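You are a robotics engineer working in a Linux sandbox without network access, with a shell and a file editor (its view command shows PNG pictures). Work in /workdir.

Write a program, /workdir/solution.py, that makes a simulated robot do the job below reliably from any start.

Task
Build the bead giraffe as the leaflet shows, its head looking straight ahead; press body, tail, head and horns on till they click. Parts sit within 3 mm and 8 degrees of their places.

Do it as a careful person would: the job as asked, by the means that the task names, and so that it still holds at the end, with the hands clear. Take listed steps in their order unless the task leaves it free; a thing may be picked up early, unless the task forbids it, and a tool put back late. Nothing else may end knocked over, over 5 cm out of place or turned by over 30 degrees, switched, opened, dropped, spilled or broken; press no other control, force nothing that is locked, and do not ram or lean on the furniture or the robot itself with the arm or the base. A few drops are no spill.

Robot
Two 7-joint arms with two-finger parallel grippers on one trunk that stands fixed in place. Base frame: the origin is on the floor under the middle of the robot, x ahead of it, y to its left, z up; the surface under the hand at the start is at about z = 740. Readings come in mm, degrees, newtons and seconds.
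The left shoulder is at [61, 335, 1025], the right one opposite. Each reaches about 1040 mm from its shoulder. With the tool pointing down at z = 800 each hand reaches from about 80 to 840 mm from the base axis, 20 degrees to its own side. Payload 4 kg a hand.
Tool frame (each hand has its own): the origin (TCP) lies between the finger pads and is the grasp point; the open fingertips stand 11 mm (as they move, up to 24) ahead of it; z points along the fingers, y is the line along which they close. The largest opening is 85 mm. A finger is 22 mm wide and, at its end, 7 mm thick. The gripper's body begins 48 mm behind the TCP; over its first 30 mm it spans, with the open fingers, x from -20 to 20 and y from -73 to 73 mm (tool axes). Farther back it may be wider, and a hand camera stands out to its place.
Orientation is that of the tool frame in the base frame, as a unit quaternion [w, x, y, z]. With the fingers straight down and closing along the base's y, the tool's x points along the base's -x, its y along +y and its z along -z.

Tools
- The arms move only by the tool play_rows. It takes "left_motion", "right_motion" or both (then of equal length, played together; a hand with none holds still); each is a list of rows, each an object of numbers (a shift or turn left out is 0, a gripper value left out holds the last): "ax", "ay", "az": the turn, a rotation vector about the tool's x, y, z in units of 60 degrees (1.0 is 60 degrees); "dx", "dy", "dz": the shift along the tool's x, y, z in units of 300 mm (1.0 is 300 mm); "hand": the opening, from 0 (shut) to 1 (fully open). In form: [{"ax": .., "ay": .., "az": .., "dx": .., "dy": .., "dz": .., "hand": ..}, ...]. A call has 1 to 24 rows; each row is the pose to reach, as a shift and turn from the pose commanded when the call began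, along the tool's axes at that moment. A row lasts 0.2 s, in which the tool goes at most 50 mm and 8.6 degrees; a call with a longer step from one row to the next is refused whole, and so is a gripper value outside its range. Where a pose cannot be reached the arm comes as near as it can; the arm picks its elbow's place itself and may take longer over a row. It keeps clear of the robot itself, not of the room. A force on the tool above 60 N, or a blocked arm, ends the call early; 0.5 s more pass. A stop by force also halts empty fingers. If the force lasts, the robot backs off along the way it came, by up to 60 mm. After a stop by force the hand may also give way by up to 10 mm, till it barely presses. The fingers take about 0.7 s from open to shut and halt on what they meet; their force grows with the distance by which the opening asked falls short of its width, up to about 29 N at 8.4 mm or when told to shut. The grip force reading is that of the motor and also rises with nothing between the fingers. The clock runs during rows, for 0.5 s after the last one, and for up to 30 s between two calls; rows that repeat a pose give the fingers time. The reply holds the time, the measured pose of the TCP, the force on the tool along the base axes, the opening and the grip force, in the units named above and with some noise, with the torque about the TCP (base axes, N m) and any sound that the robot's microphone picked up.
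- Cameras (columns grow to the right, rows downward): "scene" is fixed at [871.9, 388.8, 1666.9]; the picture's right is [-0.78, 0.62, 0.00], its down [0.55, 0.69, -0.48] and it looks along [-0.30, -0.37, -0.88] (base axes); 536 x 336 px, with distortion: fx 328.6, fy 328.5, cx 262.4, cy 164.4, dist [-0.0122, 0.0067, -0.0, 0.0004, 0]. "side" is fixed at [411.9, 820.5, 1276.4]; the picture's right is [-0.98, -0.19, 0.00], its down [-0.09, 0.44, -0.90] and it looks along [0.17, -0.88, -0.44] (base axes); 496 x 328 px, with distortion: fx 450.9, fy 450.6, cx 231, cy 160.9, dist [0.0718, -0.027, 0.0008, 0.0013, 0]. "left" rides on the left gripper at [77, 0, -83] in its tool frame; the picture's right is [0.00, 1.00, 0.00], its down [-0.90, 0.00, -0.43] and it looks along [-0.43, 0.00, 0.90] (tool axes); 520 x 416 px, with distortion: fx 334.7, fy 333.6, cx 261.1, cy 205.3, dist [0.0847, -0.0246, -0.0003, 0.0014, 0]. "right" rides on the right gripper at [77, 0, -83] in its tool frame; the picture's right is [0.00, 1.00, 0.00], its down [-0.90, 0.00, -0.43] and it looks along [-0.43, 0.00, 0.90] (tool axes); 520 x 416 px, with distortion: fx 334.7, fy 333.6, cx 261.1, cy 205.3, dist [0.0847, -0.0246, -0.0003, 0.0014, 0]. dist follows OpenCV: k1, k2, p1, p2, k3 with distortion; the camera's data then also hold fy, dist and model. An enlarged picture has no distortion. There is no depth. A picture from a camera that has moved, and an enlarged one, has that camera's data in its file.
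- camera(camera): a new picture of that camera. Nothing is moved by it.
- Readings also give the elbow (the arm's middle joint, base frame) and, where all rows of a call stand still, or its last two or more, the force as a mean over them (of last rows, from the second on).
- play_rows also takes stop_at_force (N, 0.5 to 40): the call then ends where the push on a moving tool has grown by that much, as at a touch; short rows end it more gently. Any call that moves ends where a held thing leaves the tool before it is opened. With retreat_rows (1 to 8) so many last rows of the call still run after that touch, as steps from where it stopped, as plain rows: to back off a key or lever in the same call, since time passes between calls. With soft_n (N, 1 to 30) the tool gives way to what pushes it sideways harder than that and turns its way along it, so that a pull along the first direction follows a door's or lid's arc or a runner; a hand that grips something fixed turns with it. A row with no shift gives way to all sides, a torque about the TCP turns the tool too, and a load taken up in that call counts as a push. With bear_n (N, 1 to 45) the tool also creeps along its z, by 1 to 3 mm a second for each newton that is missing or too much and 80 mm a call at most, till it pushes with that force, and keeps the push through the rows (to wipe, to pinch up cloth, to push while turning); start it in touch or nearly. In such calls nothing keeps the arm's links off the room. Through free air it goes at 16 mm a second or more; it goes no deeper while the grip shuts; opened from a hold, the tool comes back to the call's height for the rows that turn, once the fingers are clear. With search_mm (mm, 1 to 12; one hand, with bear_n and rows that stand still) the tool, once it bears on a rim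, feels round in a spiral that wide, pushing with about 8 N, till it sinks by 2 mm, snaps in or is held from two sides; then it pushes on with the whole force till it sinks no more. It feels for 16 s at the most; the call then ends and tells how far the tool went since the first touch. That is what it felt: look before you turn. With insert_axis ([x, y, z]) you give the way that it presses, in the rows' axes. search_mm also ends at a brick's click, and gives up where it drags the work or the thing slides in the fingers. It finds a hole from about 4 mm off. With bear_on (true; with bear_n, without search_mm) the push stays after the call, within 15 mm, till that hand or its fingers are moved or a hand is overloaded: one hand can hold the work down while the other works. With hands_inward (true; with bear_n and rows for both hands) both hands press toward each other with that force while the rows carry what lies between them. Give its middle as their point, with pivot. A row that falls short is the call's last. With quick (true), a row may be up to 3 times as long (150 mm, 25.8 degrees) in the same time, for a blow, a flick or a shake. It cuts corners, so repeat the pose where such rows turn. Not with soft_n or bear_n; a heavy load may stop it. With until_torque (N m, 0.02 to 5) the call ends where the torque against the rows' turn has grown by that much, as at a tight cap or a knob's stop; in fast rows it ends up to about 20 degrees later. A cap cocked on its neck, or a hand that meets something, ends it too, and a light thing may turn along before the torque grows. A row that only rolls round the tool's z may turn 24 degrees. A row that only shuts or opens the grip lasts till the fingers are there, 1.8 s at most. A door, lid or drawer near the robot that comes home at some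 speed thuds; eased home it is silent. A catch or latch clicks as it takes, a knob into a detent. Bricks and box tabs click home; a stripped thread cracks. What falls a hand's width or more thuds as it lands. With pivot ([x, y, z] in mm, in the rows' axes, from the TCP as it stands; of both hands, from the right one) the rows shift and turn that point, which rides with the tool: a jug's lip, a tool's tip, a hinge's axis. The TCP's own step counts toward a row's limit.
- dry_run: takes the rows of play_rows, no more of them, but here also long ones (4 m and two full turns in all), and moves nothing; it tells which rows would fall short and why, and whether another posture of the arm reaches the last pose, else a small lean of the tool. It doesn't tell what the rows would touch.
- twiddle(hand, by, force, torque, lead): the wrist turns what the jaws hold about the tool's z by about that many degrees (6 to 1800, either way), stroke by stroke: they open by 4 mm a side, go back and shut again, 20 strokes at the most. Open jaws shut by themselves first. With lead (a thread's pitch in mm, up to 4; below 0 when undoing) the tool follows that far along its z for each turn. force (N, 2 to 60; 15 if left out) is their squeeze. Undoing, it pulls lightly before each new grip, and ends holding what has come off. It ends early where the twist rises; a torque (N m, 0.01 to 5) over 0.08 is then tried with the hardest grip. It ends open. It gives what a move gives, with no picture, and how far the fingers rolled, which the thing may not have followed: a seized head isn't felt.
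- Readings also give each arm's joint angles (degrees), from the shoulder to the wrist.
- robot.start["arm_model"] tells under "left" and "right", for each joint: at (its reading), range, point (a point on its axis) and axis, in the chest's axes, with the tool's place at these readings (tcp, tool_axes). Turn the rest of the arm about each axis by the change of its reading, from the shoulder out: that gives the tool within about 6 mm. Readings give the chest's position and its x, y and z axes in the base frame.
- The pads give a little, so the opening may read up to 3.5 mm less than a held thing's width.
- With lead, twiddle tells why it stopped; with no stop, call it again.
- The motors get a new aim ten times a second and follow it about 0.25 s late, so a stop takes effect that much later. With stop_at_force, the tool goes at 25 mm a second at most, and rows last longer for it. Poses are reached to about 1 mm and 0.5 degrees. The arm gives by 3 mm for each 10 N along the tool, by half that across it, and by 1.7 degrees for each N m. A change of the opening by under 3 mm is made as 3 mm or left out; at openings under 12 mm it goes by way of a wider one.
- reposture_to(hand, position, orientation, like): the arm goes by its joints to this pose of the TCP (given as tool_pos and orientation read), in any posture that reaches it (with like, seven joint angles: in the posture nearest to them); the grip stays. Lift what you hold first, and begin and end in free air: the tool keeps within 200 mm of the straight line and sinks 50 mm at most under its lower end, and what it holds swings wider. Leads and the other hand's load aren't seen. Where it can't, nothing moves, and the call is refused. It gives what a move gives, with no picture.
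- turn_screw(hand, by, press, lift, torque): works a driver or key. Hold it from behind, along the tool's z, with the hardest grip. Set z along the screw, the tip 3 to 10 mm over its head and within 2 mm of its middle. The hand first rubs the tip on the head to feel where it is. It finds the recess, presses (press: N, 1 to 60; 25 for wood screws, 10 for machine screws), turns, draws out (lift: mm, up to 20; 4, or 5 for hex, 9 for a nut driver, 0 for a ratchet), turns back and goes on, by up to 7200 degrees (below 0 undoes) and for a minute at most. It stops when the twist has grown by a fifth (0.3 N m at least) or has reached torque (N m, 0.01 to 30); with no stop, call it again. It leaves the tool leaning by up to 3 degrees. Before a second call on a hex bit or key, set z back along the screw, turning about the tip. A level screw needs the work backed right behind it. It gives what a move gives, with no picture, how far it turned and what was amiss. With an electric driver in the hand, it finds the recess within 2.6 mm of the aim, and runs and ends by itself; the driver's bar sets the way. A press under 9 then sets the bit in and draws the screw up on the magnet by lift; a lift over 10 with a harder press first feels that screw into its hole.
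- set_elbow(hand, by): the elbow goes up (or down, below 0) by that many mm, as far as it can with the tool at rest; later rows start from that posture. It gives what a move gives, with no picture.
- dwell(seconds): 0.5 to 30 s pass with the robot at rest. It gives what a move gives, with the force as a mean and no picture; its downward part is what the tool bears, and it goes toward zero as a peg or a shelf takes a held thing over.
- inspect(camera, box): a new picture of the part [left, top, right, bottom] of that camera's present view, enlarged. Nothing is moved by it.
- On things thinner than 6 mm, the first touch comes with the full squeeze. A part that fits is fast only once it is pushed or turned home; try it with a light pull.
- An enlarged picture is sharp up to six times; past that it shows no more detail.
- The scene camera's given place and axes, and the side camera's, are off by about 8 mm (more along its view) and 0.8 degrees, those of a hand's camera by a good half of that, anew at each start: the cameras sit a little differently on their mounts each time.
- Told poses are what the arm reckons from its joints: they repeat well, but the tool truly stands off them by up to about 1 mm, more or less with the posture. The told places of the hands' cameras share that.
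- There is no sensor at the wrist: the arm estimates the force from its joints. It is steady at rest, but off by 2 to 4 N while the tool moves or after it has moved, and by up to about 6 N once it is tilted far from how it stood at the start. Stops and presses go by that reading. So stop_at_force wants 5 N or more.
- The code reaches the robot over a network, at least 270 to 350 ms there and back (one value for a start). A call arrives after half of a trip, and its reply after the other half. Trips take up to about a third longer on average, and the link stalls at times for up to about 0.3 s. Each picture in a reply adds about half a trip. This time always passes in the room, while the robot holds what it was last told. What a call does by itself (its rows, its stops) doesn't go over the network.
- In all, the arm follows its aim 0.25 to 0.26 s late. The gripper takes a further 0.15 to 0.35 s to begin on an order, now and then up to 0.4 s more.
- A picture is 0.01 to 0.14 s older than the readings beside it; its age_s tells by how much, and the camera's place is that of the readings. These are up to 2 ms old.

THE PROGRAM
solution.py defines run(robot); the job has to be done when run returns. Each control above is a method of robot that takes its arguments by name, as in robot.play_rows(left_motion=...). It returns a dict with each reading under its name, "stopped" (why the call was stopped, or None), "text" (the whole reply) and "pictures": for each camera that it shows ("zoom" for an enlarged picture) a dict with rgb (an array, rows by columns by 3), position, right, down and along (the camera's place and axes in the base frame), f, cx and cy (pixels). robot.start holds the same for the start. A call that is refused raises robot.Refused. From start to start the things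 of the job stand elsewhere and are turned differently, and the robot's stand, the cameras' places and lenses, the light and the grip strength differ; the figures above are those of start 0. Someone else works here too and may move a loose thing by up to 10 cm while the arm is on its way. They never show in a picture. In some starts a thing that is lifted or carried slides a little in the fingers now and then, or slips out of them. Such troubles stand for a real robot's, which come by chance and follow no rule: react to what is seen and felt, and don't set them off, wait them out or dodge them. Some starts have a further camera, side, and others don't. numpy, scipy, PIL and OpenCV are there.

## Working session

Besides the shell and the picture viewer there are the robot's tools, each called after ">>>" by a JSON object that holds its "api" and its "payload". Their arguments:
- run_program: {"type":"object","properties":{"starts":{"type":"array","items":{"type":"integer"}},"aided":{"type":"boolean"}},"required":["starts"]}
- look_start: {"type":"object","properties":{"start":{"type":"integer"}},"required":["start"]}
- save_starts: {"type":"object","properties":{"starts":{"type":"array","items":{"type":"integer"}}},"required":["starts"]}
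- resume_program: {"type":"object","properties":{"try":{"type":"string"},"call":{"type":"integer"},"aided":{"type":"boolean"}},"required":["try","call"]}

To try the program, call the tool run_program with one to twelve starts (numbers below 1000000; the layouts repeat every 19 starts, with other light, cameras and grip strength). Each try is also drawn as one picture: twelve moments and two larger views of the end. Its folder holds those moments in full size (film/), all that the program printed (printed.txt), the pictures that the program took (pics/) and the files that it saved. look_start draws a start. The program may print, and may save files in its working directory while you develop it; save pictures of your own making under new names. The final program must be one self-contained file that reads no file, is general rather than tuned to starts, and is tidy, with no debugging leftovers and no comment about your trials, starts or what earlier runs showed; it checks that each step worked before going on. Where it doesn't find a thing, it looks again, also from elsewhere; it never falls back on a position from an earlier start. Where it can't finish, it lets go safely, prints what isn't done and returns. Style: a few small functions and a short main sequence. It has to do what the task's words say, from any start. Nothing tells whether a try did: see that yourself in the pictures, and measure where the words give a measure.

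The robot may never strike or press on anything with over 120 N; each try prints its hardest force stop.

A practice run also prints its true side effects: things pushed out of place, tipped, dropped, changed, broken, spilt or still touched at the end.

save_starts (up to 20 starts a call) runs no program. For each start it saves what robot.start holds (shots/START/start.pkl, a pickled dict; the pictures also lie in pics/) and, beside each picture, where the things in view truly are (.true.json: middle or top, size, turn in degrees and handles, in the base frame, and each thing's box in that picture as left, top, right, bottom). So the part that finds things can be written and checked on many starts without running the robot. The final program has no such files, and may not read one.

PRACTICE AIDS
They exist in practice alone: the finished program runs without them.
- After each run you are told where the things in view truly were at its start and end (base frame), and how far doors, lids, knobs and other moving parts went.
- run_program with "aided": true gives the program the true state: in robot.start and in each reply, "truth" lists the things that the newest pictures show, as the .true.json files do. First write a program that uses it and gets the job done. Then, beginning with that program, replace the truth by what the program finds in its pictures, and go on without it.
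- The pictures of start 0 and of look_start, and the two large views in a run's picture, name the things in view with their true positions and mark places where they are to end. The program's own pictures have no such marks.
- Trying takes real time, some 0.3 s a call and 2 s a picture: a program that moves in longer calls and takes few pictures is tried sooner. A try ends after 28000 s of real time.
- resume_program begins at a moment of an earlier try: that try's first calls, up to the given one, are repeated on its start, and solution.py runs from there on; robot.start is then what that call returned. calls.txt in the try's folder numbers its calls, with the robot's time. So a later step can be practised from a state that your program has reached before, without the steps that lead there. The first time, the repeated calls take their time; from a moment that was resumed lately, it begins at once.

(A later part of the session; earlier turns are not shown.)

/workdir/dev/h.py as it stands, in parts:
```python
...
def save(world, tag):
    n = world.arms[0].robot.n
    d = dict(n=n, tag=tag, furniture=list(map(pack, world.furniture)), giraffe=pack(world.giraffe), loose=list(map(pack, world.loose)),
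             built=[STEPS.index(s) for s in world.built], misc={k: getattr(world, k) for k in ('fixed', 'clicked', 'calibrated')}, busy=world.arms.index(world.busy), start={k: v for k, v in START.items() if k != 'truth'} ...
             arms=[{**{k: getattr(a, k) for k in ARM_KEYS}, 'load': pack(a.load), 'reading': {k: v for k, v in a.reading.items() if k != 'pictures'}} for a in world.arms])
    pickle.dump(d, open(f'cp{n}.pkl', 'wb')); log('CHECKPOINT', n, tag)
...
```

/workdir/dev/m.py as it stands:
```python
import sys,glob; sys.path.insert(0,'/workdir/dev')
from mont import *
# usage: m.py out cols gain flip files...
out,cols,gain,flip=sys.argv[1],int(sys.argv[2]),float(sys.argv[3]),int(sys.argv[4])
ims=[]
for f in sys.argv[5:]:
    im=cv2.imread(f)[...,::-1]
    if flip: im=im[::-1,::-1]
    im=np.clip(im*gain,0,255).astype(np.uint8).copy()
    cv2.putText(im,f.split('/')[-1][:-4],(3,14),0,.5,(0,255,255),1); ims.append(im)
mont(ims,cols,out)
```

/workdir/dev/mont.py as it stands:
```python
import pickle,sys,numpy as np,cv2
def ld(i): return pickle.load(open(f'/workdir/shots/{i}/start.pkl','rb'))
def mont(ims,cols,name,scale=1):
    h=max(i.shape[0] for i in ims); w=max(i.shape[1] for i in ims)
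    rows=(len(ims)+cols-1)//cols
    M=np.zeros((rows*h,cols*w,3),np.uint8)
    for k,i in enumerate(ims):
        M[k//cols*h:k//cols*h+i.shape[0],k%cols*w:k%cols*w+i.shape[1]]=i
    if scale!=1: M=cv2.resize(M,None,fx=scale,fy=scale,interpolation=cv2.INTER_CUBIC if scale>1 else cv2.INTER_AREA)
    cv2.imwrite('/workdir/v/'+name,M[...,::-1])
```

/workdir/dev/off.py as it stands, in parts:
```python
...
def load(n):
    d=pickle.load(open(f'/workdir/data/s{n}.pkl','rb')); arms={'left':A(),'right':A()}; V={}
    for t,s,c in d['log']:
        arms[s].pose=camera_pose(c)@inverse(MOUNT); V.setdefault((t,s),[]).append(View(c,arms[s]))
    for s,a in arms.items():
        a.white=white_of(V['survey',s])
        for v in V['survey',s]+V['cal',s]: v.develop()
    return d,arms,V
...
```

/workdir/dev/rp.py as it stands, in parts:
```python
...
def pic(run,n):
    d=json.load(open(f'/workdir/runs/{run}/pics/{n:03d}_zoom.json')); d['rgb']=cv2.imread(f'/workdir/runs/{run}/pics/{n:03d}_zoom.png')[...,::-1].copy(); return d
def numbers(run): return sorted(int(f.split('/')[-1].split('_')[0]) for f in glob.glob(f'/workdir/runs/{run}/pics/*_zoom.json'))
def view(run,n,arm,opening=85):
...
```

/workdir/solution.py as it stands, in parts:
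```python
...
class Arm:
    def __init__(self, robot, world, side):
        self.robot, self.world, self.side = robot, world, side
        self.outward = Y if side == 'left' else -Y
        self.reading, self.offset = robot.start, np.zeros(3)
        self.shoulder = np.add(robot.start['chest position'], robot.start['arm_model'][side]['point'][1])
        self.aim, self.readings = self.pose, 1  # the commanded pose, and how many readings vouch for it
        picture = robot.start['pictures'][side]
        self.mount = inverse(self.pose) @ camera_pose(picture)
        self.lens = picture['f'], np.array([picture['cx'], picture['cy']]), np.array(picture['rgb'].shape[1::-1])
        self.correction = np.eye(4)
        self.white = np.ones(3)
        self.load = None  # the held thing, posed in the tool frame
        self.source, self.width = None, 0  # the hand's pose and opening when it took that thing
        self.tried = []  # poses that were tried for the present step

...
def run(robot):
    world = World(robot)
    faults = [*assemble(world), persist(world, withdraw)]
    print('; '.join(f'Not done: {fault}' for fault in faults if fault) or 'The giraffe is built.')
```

View /workdir/v/a.png

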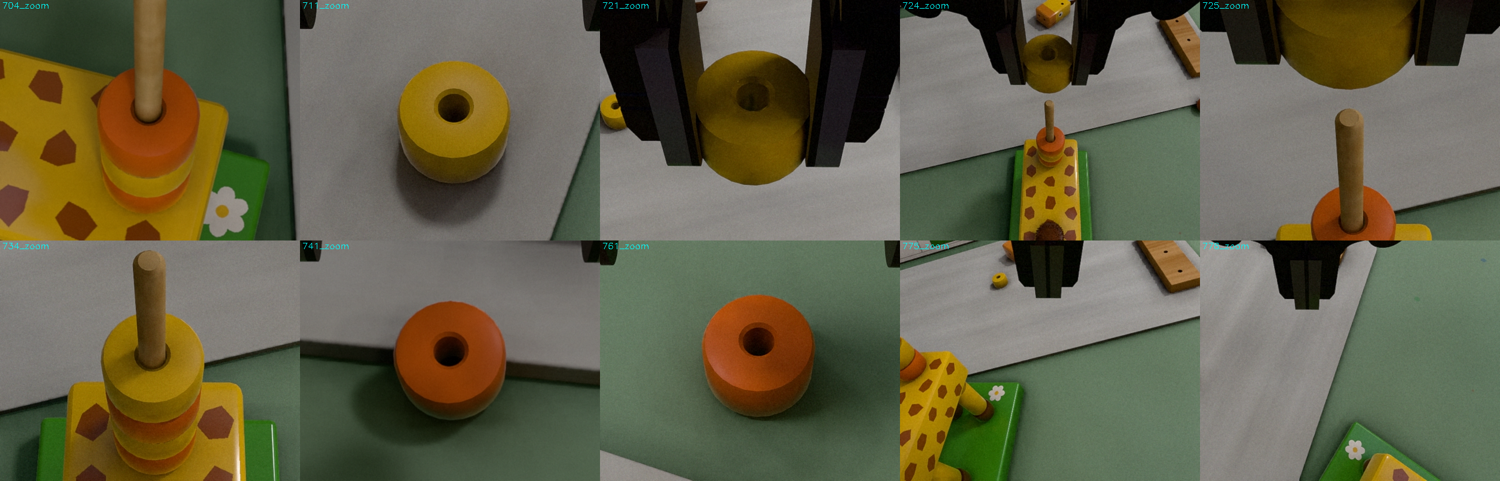

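>>> {"api": "run_program", "payload": {"starts": [110,103,90,93,94,95]}}

```text
start 110: the program ran to its end; ended at 1664 s after 855 calls; force stops 0; side effects: none; picture: runs/053_start110/film.png
truly, at the start (base frame, mm): giraffe base middle [585.0, 5.0, 793.0], turned -90.0 degrees; hoof bead middle [592.0, 114.0, 754.0], turned -71.0 degrees; leg bead middle [662.0, -27.0, 768.0], turned 48.0 degrees; hoof bead middle [471.0, 172.0, 748.0], turned 168.0 degrees; leg bead middle [639.0, 164.0, 768.0], turned 36.0 degrees; hoof bead middle [404.0, 204.0, 748.0], turned 9.0 degrees; leg bead middle [787.0, -71.0, 768.0], turned 58.0 degrees; hoof bead middle [418.0, 7.0, 748.0], turned -19.0 degrees; leg bead middle [667.0, 118.0, 768.0], turned -38.0 degrees; neck bead middle [435.0, -210.0, 748.0], turned 97.0 degrees; neck bead middle [530.0, -195.0, 754.0], turned 131.0 degrees; neck bead middle [500.0, -8.0, 751.0], turned -64.0 degrees; neck bead middle [445.0, -51.0, 748.0], turned 103.0 degrees; neck bead middle [738.0, -71.0, 754.0], turned -105.0 degrees; neck bead middle [744.0, -180.0, 754.0], turned -11.0 degrees; giraffe body middle [709.0, 38.0, 773.0], turned 25.0 degrees
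truly, at the end (base frame, mm): giraffe base middle [584.0, 4.0, 793.0], turned -90.0 degrees; hoof bead middle [603.0, -28.0, 774.0], turned 26.0 degrees; leg bead middle [603.0, -29.0, 804.0], turned 173.0 degrees; hoof bead middle [598.0, 37.0, 774.0], turned 157.0 degrees; leg bead middle [598.0, 38.0, 804.0], turned -114.0 degrees; hoof bead middle [569.0, 37.0, 774.0], turned -7.0 degrees; leg bead middle [569.0, 37.0, 804.0], turned 11.0 degrees; hoof bead middle [565.0, -29.0, 774.0], turned -75.0 degrees; leg bead middle [565.0, -28.0, 804.0], turned 38.0 degrees; neck bead middle [584.0, -28.0, 904.0], turned -8.0 degrees; neck bead middle [584.0, -29.0, 920.0], turned -60.0 degrees; neck bead middle [584.0, -28.0, 936.0], turned -22.0 degrees; neck bead middle [584.0, -28.0, 888.0], turned 131.0 degrees; neck bead middle [584.0, -28.0, 872.0], turned -32.0 degrees; neck bead middle [584.0, -29.0, 952.0], turned 104.0 degrees; giraffe body middle [584.0, 4.0, 900.0], turned -90.0 degrees
The giraffe is built.

start 103: the program ran to its end; ended at 4122 s after 2218 calls; force stops 0; side effects: none; picture: runs/053_start103/film.png
truly, at the start (base frame, mm): giraffe base middle [585.0, -95.0, 793.0], turned -90.0 degrees; hoof bead middle [574.0, -190.0, 754.0], turned 178.0 degrees; leg bead middle [672.0, 75.0, 768.0], turned -1.0 degrees; hoof bead middle [358.0, 51.0, 748.0], turned -137.0 degrees; leg bead middle [682.0, -74.0, 768.0], turned -89.0 degrees; hoof bead middle [494.0, 85.0, 750.0], turned 82.0 degrees; leg bead middle [834.0, 44.0, 761.0], turned -58.0 degrees; hoof bead middle [618.0, 131.0, 754.0], turned -69.0 degrees; leg bead middle [808.0, -143.0, 768.0], turned -110.0 degrees; neck bead middle [457.0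, -109.0, 748.0], turned 162.0 degrees; neck bead middle [503.0, -303.0, 751.0], turned -13.0 degrees; neck bead middle [447.0, -61.0, 748.0], turned -53.0 degrees; neck bead middle [396.0, -191.0, 748.0], turned 146.0 degrees; neck bead middle [634.0, 2.0, 754.0], turned 88.0 degrees; neck bead middle [650.0, -270.0, 754.0], turned -177.0 degrees; giraffe body middle [752.0, -20.0, 773.0], turned -158.0 degrees
truly, at the end (base frame, mm): giraffe base middle [616.0, -99.0, 793.0], turned -89.0 degrees; hoof bead middle [598.0, -132.0, 774.0], turned 9.0 degrees; leg bead middle [598.0, -132.0, 820.0], turned -170.0 degrees; hoof bead middle [598.0, -132.0, 790.0], turned -29.0 degrees; leg bead middle [635.0, -132.0, 788.0], turned 103.0 degrees; hoof bead middle [629.0, -65.0, 774.0], turned -137.0 degrees; leg bead middle [601.0, -66.0, 804.0], turned -127.0 degrees; hoof bead middle [601.0, -66.0, 774.0], turned -175.0 degrees; leg bead middle [629.0, -66.0, 804.0], turned 150.0 degrees; neck bead middle [457.0, -109.0, 748.0], turned 162.0 degrees; neck bead middle [503.0, -303.0, 751.0], turned -13.0 degrees; neck bead middle [447.0, -61.0, 748.0], turned -53.0 degrees; neck bead middle [396.0, -191.0, 748.0], turned 146.0 degrees; neck bead middle [634.0, 2.0, 754.0], turned 88.0 degrees; neck bead middle [650.0, -270.0, 754.0], turned -177.0 degrees; giraffe body middle [381.0, -361.0, 813.0], turned 1.0 degrees
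Not done: the hoof was not seen to sit; Not done: the body has slid in the fingers; Not done: not put on: body, tail, orange, yellow, orange, yellow, orange, yellow, head, horn, horn

start 90: the program ran to its end; ended at 1867 s after 942 calls; force stops 0; side effects: none; picture: runs/053_start90/film.png
truly, at the start (base frame, mm): giraffe base middle [535.0, -95.0, 793.0], turned -90.0 degrees; hoof bead middle [412.0, 4.0, 748.0], turned -43.0 degrees; leg bead middle [747.0, -132.0, 768.0], turned -122.0 degrees; hoof bead middle [451.0, -118.0, 750.0], turned -70.0 degrees; leg bead middle [651.0, -111.0, 768.0], turned -128.0 degrees; hoof bead middle [589.0, 132.0, 754.0], turned -2.0 degrees; leg bead middle [743.0, 107.0, 768.0], turned -153.0 degrees; hoof bead middle [445.0, 102.0, 748.0], turned 16.0 degrees; leg bead middle [654.0, 130.0, 768.0], turned -78.0 degrees; neck bead middle [346.0, -185.0, 748.0], turned -63.0 degrees; neck bead middle [475.0, -315.0, 754.0], turned -109.0 degrees; neck bead middle [529.0, 52.0, 754.0], turned 102.0 degrees; neck bead middle [395.0, -339.0, 748.0], turned 70.0 degrees; neck bead middle [612.0, 10.0, 754.0], turned 117.0 degrees; neck bead middle [624.0, -187.0, 754.0], turned -165.0 degrees; giraffe body middle [721.0, -23.0, 783.0], turned -90.0 degrees
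truly, at the end (base frame, mm): giraffe base middle [536.0, -92.0, 793.0], turned -90.0 degrees; hoof bead middle [555.0, -125.0, 774.0], turned -7.0 degrees; leg bead middle [522.0, -59.0, 804.0], turned -32.0 degrees; hoof bead middle [522.0, -60.0, 774.0], turned -176.0 degrees; leg bead middle [556.0, -125.0, 804.0], turned 50.0 degrees; hoof bead middle [550.0, -59.0, 774.0], turned -32.0 degrees; leg bead middle [551.0, -59.0, 804.0], turned 68.0 degrees; hoof bead middle [517.0, -125.0, 774.0], turned 9.0 degrees; leg bead middle [518.0, -125.0, 804.0], turned 158.0 degrees; neck bead middle [536.0, -125.0, 936.0], turned -112.0 degrees; neck bead middle [536.0, -125.0, 920.0], turned 9.0 degrees; neck bead middle [536.0, -125.0, 904.0], turned 35.0 degrees; neck bead middle [536.0, -125.0, 952.0], turned 22.0 degrees; neck bead middle [537.0, -125.0, 872.0], turned -9.0 degrees; neck bead middle [536.0, -125.0, 888.0], turned -159.0 degrees; giraffe body middle [536.0, -92.0, 900.0], turned -90.0 degrees
The giraffe is built.

start 93: the program ran to its end; ended at 1826 s after 924 calls; force stops 0; side effects: none; picture: runs/053_start93/film.png
truly, at the start (base frame, mm): giraffe base middle [585.0, -45.0, 793.0], turned -90.0 degrees; hoof bead middle [412.0, -187.0, 748.0], turned 94.0 degrees; leg bead middle [832.0, 102.0, 759.0], turned 37.0 degrees; hoof bead middle [454.0, -46.0, 748.0], turned -38.0 degrees; leg bead middle [660.0, -12.0, 768.0], turned -168.0 degrees; hoof bead middle [565.0, 174.0, 754.0], turned 132.0 degrees; leg bead middle [688.0, -104.0, 768.0], turned 172.0 degrees; hoof bead middle [500.0, 10.0, 750.0], turned -92.0 degrees; leg bead middle [668.0, 116.0, 768.0], turned 25.0 degrees; neck bead middle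 [494.0, -271.0, 751.0], turned -95.0 degrees; neck bead middle [562.0, 59.0, 754.0], turned -37.0 degrees; neck bead middle [439.0, -133.0, 748.0], turned -139.0 degrees; neck bead middle [497.0, -101.0, 748.0], turned 74.0 degrees; neck bead middle [686.0, -139.0, 754.0], turned 1.0 degrees; neck bead middle [662.0, -238.0, 754.0], turned -90.0 degrees; giraffe body middle [775.0, -107.0, 773.0], turned -10.0 degrees
truly, at the end (base frame, mm): giraffe base middle [583.0, -43.0, 793.0], turned -90.0 degrees; hoof bead middle [597.0, -11.0, 774.0], turned 170.0 degrees; leg bead middle [569.0, -11.0, 804.0], turned 172.0 degrees; hoof bead middle [603.0, -76.0, 774.0], turned -37.0 degrees; leg bead middle [602.0, -77.0, 804.0], turned -112.0 degrees; hoof bead middle [565.0, -76.0, 774.0], turned -78.0 degrees; leg bead middle [565.0, -76.0, 804.0], turned 144.0 degrees; hoof bead middle [569.0, -10.0, 774.0], turned 35.0 degrees; leg bead middle [597.0, -10.0, 804.0], turned 120.0 degrees; neck bead middle [584.0, -76.0, 936.0], turned -142.0 degrees; neck bead middle [583.0, -76.0, 920.0], turned -77.0 degrees; neck bead middle [583.0, -76.0, 904.0], turned 124.0 degrees; neck bead middle [584.0, -76.0, 888.0], turned -15.0 degrees; neck bead middle [584.0, -76.0, 872.0], turned 75.0 degrees; neck bead middle [583.0, -76.0, 952.0], turned -112.0 degrees; giraffe body middle [583.0, -43.0, 900.0], turned -90.0 degrees
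The giraffe is built.

start 94: the program ran to its end; ended at 1696 s after 871 calls; force stops 0; side effects: none; picture: runs/053_start94/film.png
truly, at the start (base frame, mm): giraffe base middle [585.0, -45.0, 793.0], turned -90.0 degrees; hoof bead middle [419.0, -74.0, 748.0], turned 125.0 degrees; leg bead middle [808.0, -34.0, 768.0], turned 12.0 degrees; hoof bead middle [573.0, 174.0, 754.0], turned 64.0 degrees; leg bead middle [646.0, 84.0, 768.0], turned -104.0 degrees; hoof bead middle [436.0, 2.0, 748.0], turned 82.0 degrees; leg bead middle [801.0, 172.0, 768.0], turned -77.0 degrees; hoof bead middle [484.0, -48.0, 748.0], turned -81.0 degrees; leg bead middle [794.0, 51.0, 768.0], turned 88.0 degrees; neck bead middle [551.0, 86.0, 754.0], turned -133.0 degrees; neck bead middle [388.0, -132.0, 748.0], turned -78.0 degrees; neck bead middle [503.0, -260.0, 751.0], turned 53.0 degrees; neck bead middle [558.0, -225.0, 754.0], turned 116.0 degrees; neck bead middle [809.0, -127.0, 754.0], turned -177.0 degrees; neck bead middle [738.0, 63.0, 754.0], turned -159.0 degrees; giraffe body middle [702.0, -196.0, 773.0], turned 12.0 degrees
truly, at the end (base frame, mm): giraffe base middle [584.0, -41.0, 793.0], turned -90.0 degrees; hoof bead middle [598.0, -8.0, 774.0], turned -94.0 degrees; leg bead middle [564.0, -74.0, 804.0], turned -48.0 degrees; hoof bead middle [570.0, -8.0, 774.0], turned -123.0 degrees; leg bead middle [603.0, -74.0, 804.0], turned 86.0 degrees; hoof bead middle [565.0, -74.0, 774.0], turned -98.0 degrees; leg bead middle [570.0, -8.0, 804.0], turned 177.0 degrees; hoof bead middle [603.0, -74.0, 774.0], turned 5.0 degrees; leg bead middle [598.0, -8.0, 804.0], turned 9.0 degrees; neck bead middle [584.0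, -74.0, 872.0], turned 42.0 degrees; neck bead middle [584.0, -74.0, 952.0], turned 176.0 degrees; neck bead middle [584.0, -74.0, 936.0], turned 82.0 degrees; neck bead middle [584.0, -74.0, 920.0], turned 22.0 degrees; neck bead middle [584.0, -74.0, 904.0], turned 138.0 degrees; neck bead middle [583.0, -74.0, 888.0], turned -177.0 degrees; giraffe body middle [584.0, -41.0, 900.0], turned -90.0 degrees
The giraffe is built.

start 95: the program ran to its end; ended at 2181 s after 1100 calls; force stops 0; side effects: none; picture: runs/053_start95/film.png
truly, at the start (base frame, mm): giraffe base middle [535.0, -45.0, 793.0], turned -90.0 degrees; hoof bead middle [395.0, 123.0, 748.0], turned 171.0 degrees; leg bead middle [627.0, 2.0, 768.0], turned 114.0 degrees; hoof bead middle [495.0, -144.0, 754.0], turned -121.0 degrees; leg bead middle [641.0, 53.0, 768.0], turned -108.0 degrees; hoof bead middle [292.0, 116.0, 748.0], turned 31.0 degrees; leg bead middle [609.0, 158.0, 768.0], turned 62.0 degrees; hoof bead middle [561.0, 106.0, 754.0], turned 99.0 degrees; leg bead middle [646.0, 171.0, 768.0], turned 0.0 degrees; neck bead middle [379.0, -2.0, 748.0], turned 77.0 degrees; neck bead middle [384.0, -176.0, 748.0], turned 68.0 degrees; neck bead middle [450.0, 21.0, 751.0], turned -37.0 degrees; neck bead middle [446.0, -127.0, 748.0], turned 168.0 degrees; neck bead middle [598.0, -168.0, 754.0], turned 118.0 degrees; neck bead middle [691.0, -263.0, 754.0], turned 69.0 degrees; giraffe body middle [713.0, 21.0, 773.0], turned -166.0 degrees
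truly, at the end (base frame, mm): giraffe base middle [533.0, -44.0, 793.0], turned -91.0 degrees; hoof bead middle [548.0, -12.0, 774.0], turned -84.0 degrees; leg bead middle [551.0, -77.0, 804.0], turned 81.0 degrees; hoof bead middle [552.0, -77.0, 774.0], turned -38.0 degrees; leg bead middle [514.0, -77.0, 804.0], turned 161.0 degrees; hoof bead middle [520.0, -11.0, 774.0], turned 127.0 degrees; leg bead middle [548.0, -11.0, 804.0], turned 173.0 degrees; hoof bead middle [514.0, -77.0, 774.0], turned 85.0 degrees; leg bead middle [520.0, -11.0, 804.0], turned 148.0 degrees; neck bead middle [533.0, -77.0, 904.0], turned -56.0 degrees; neck bead middle [533.0, -77.0, 920.0], turned 133.0 degrees; neck bead middle [532.0, -77.0, 936.0], turned 36.0 degrees; neck bead middle [532.0, -77.0, 888.0], turned 78.0 degrees; neck bead middle [533.0, -77.0, 872.0], turned 148.0 degrees; neck bead middle [533.0, -77.0, 952.0], turned -116.0 degrees; giraffe body middle [533.0, -44.0, 900.0], turned -91.0 degrees
The giraffe is built.
```

```bash
cd /workdir; cd runs/053_start103; ls pics/*zoom.png | awk -F/ '{print $2}' | sort -n | sed 's/_zoom.png//' | awk '$1>180 && $1<760' | tr '\n' ' '; python3 ../../dev/m.py a.png 8 1 1 $(ls pics/*zoom.png | awk -F/ '{print $2}' | sort -n | awk -F_ '$1>182' | head -48 | sed 's#^#pics/#'); python3 -c "
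from PIL import Image
im=Image.open('/workdir/v/a.png'); w=2000; im.resize((w,int(im.size[1]*w/im.size[0]))).save('/workdir/v/a.png')"
cd ..; for d in 053*; do ls $d/pics/*zoom.png | awk -F/ '{print $3}' | sort -n | tail -3 | sed "s#^#$d/pics/#"; done > /tmp/l.txt; echo; cat /tmp/l.txt | cut -d/ -f1 | uniq | tr '\n' ' '; python3 ../dev/m.py b.png 6 1 1 $(cat /tmp/l.txt); python3 -c "
from PIL import Image
im=Image.open('/workdir/v/b.png'); w=1700; im.resize((w,int(im.size[1]*w/im.size[0]))).save('/workdir/v/b.png')"
```

```text
181 185 188 195 207 210 211 220 226 238 241 242 251 254 257 262 268 269 273 274 277 278 281 282 285 286 289 290 295 296 299 300 303 304 307 308 311 312 316 317 323 324 327 328 331 332 336 337 340 341 344 345 349 350 353 354 358 359 362 363 366 367 370 371 381 394 397 398 406 410 415 419 426 427 430 431 434 435 438 439 442 443 446 447 451 452 456 457 460 461 464 465 468 469 472 473 479 480 483 484 488 489 492 493 496 497 500 501 505 506 509 510 513 514 518 519 522 523 526 527 531 534 538 542 546 549 553 556 561 566 571 575 581 582 585 586 589 590 594 595 598 599 602 603 607 608 611 612 615 616 619 620 623 624 627 628 636 637 640 641 644 645 648 649 652 653 656 657 661 662 665 666 669 670 674 675 678 679 682 683 687 690 694 697 702 705 709 712 717 721 726 731 737 738 741 742 745 746 749 750 753 754 757 758 
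053_start103 053_start110 053_start90 053_start93 053_start94 053_start95 
```

View /workdir/v/a.png

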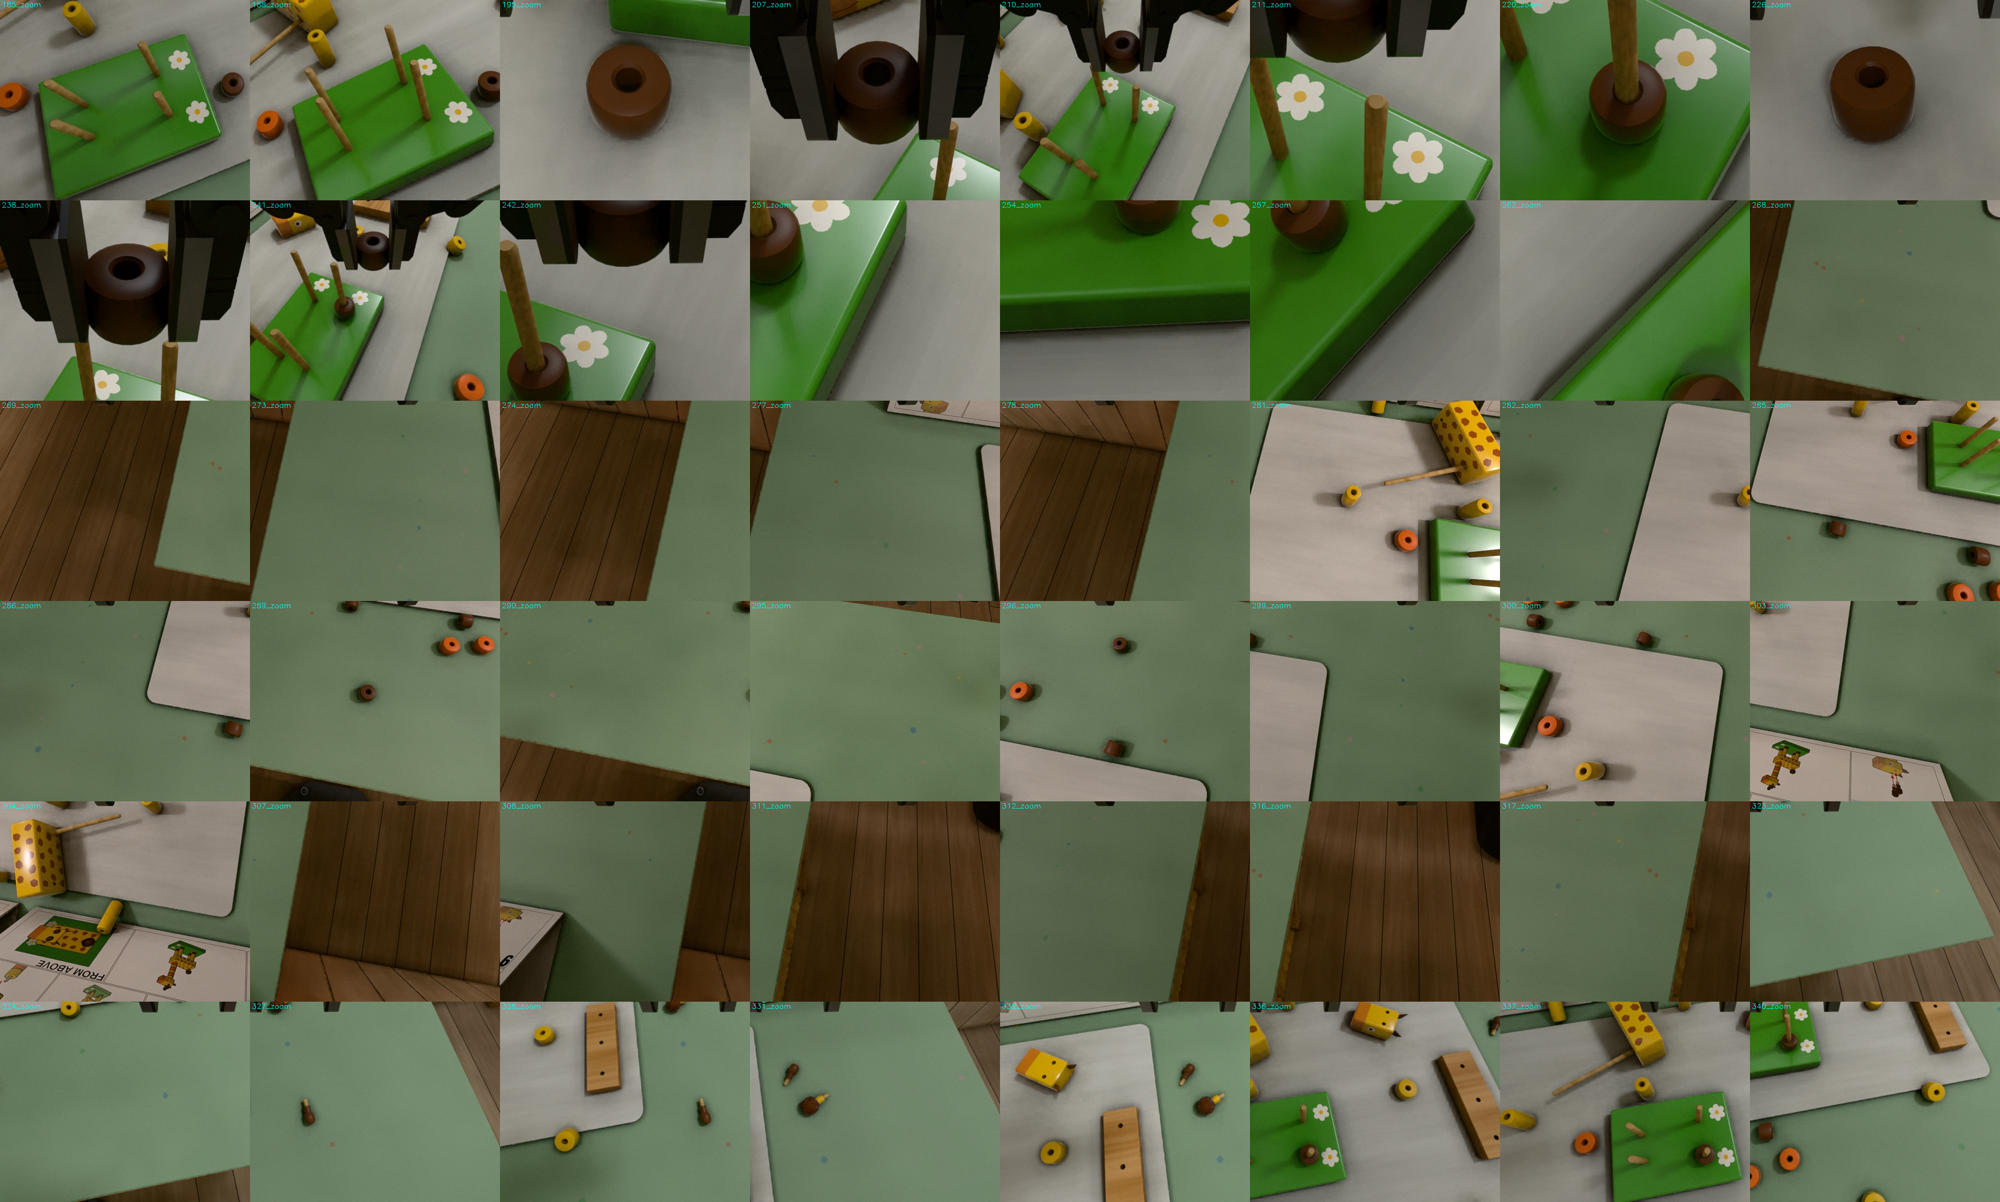

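View /workdir/v/b.png

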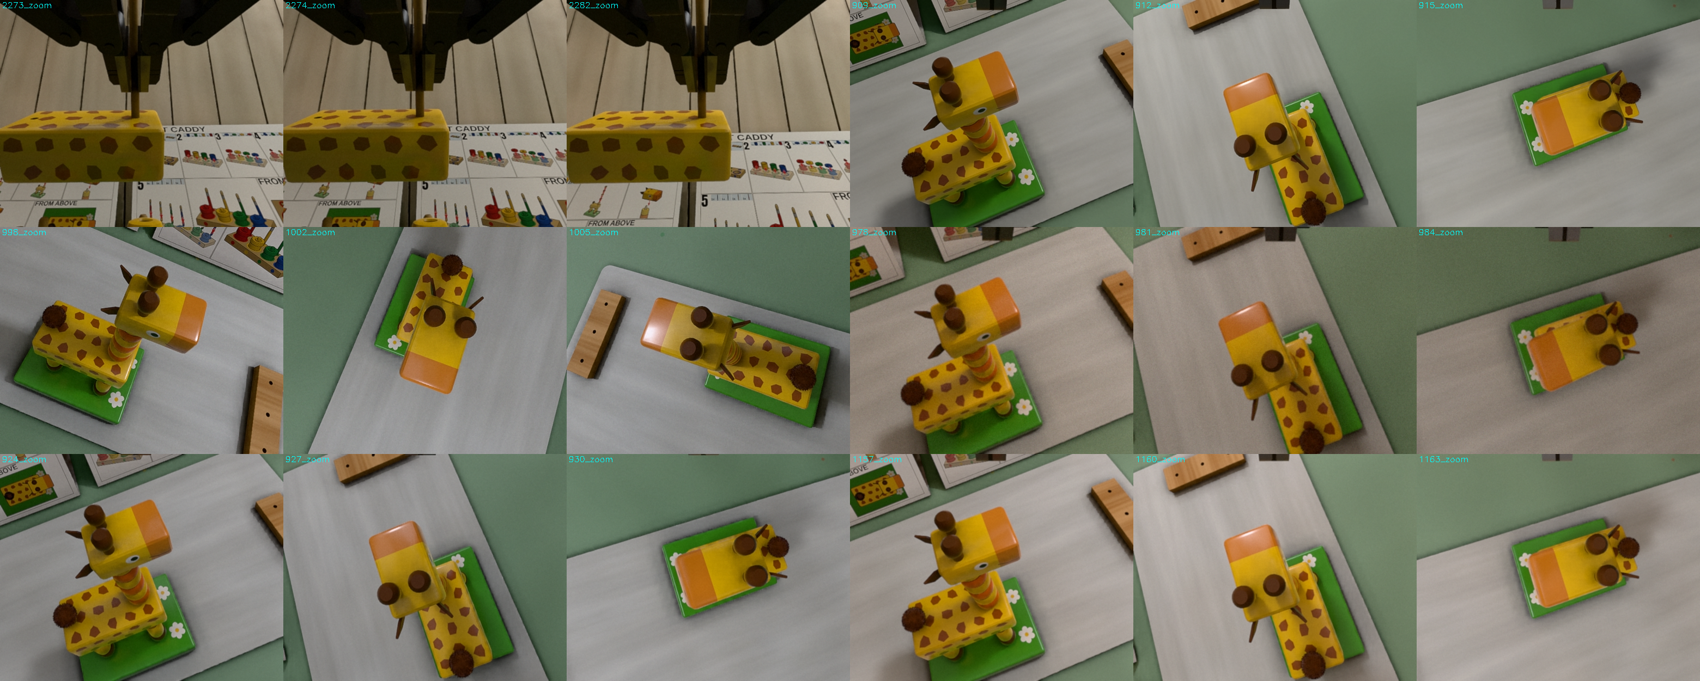

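```bash
cd /workdir; cmp solution.py runs/053_start95/solution.py && cmp solution.py runs/052_start87/solution.py && echo same; cd runs/053_start103; python3 ../../dev/m.py a.png 4 1 1 $(for n in 210 241 381 394 397 398 406 410; do echo pics/${n}_zoom.png; done); python3 -c "
from PIL import Image
im=Image.open('/workdir/v/a.png'); w=1400; im.resize((w,int(im.size[1]*w/im.size[0]))).save('/workdir/v/a.png')"
cd ..; python3 - <<'EOF'
import glob, json, numpy as np, subprocess
firsts=[]
for d in sorted(glob.glob('05[23]_*')):
    ns=sorted(int(f.split('/')[-1].split('_')[0]) for f in glob.glob(d+'/pics/*_zoom.json'))
    I=[json.load(open(f'{d}/pics/{n:03d}_zoom.json')) for n in ns]
    hits=[]; i=0
    while i<len(ns)-3:
        g=I[i:i+4]
        if all(440<x['f']<520 for x in g) and all(np.linalg.norm(np.subtract(a['position'],b['position']))>40 for a,b in zip(g,g[1:])): hits.append(i); i+=4
        else: i+=1
    print(d,[ns[i] for i in hits])
    if d[-2:]!='87' and d[-3:]!='103':
        for i in hits[:3]: firsts+= [f'{d}/pics/{ns[j]:03d}_zoom.png' for j in (i-1,i,i+1)]
subprocess.run(['python3','../dev/m.py','b.png','9','1','1']+firsts)
from PIL import Image
im=Image.open('/workdir/v/b.png'); w=2000; im.resize((w,int(im.size[1]*w/im.size[0]))).save('/workdir/v/b.png')
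EOF
```

```text
same
052_start104 [440]
052_start105 []
052_start87 []
052_start88 []
052_start92 []
052_start99 [1169]
053_start103 [1601, 1972]
053_start110 []
053_start90 []
053_start93 []
053_start94 []
053_start95 [538]
```

View /workdir/v/a.png

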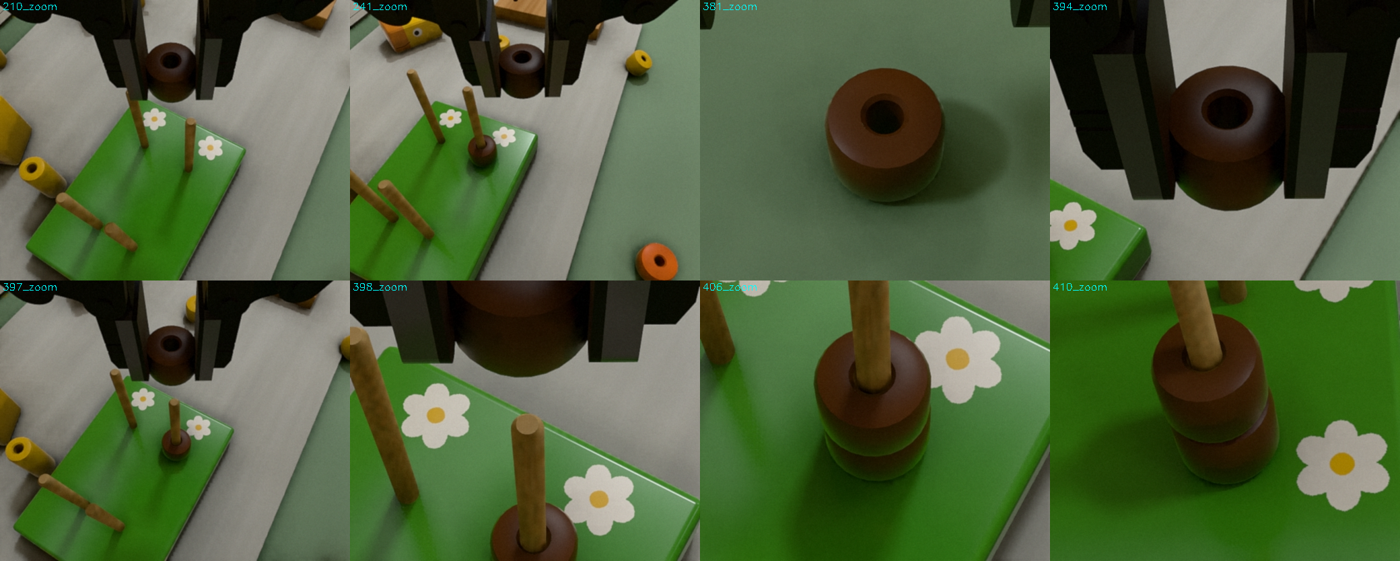

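View /workdir/v/b.png

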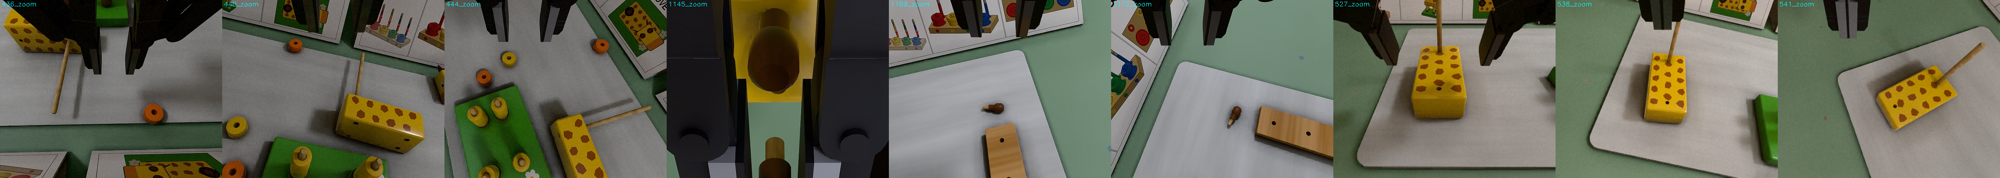

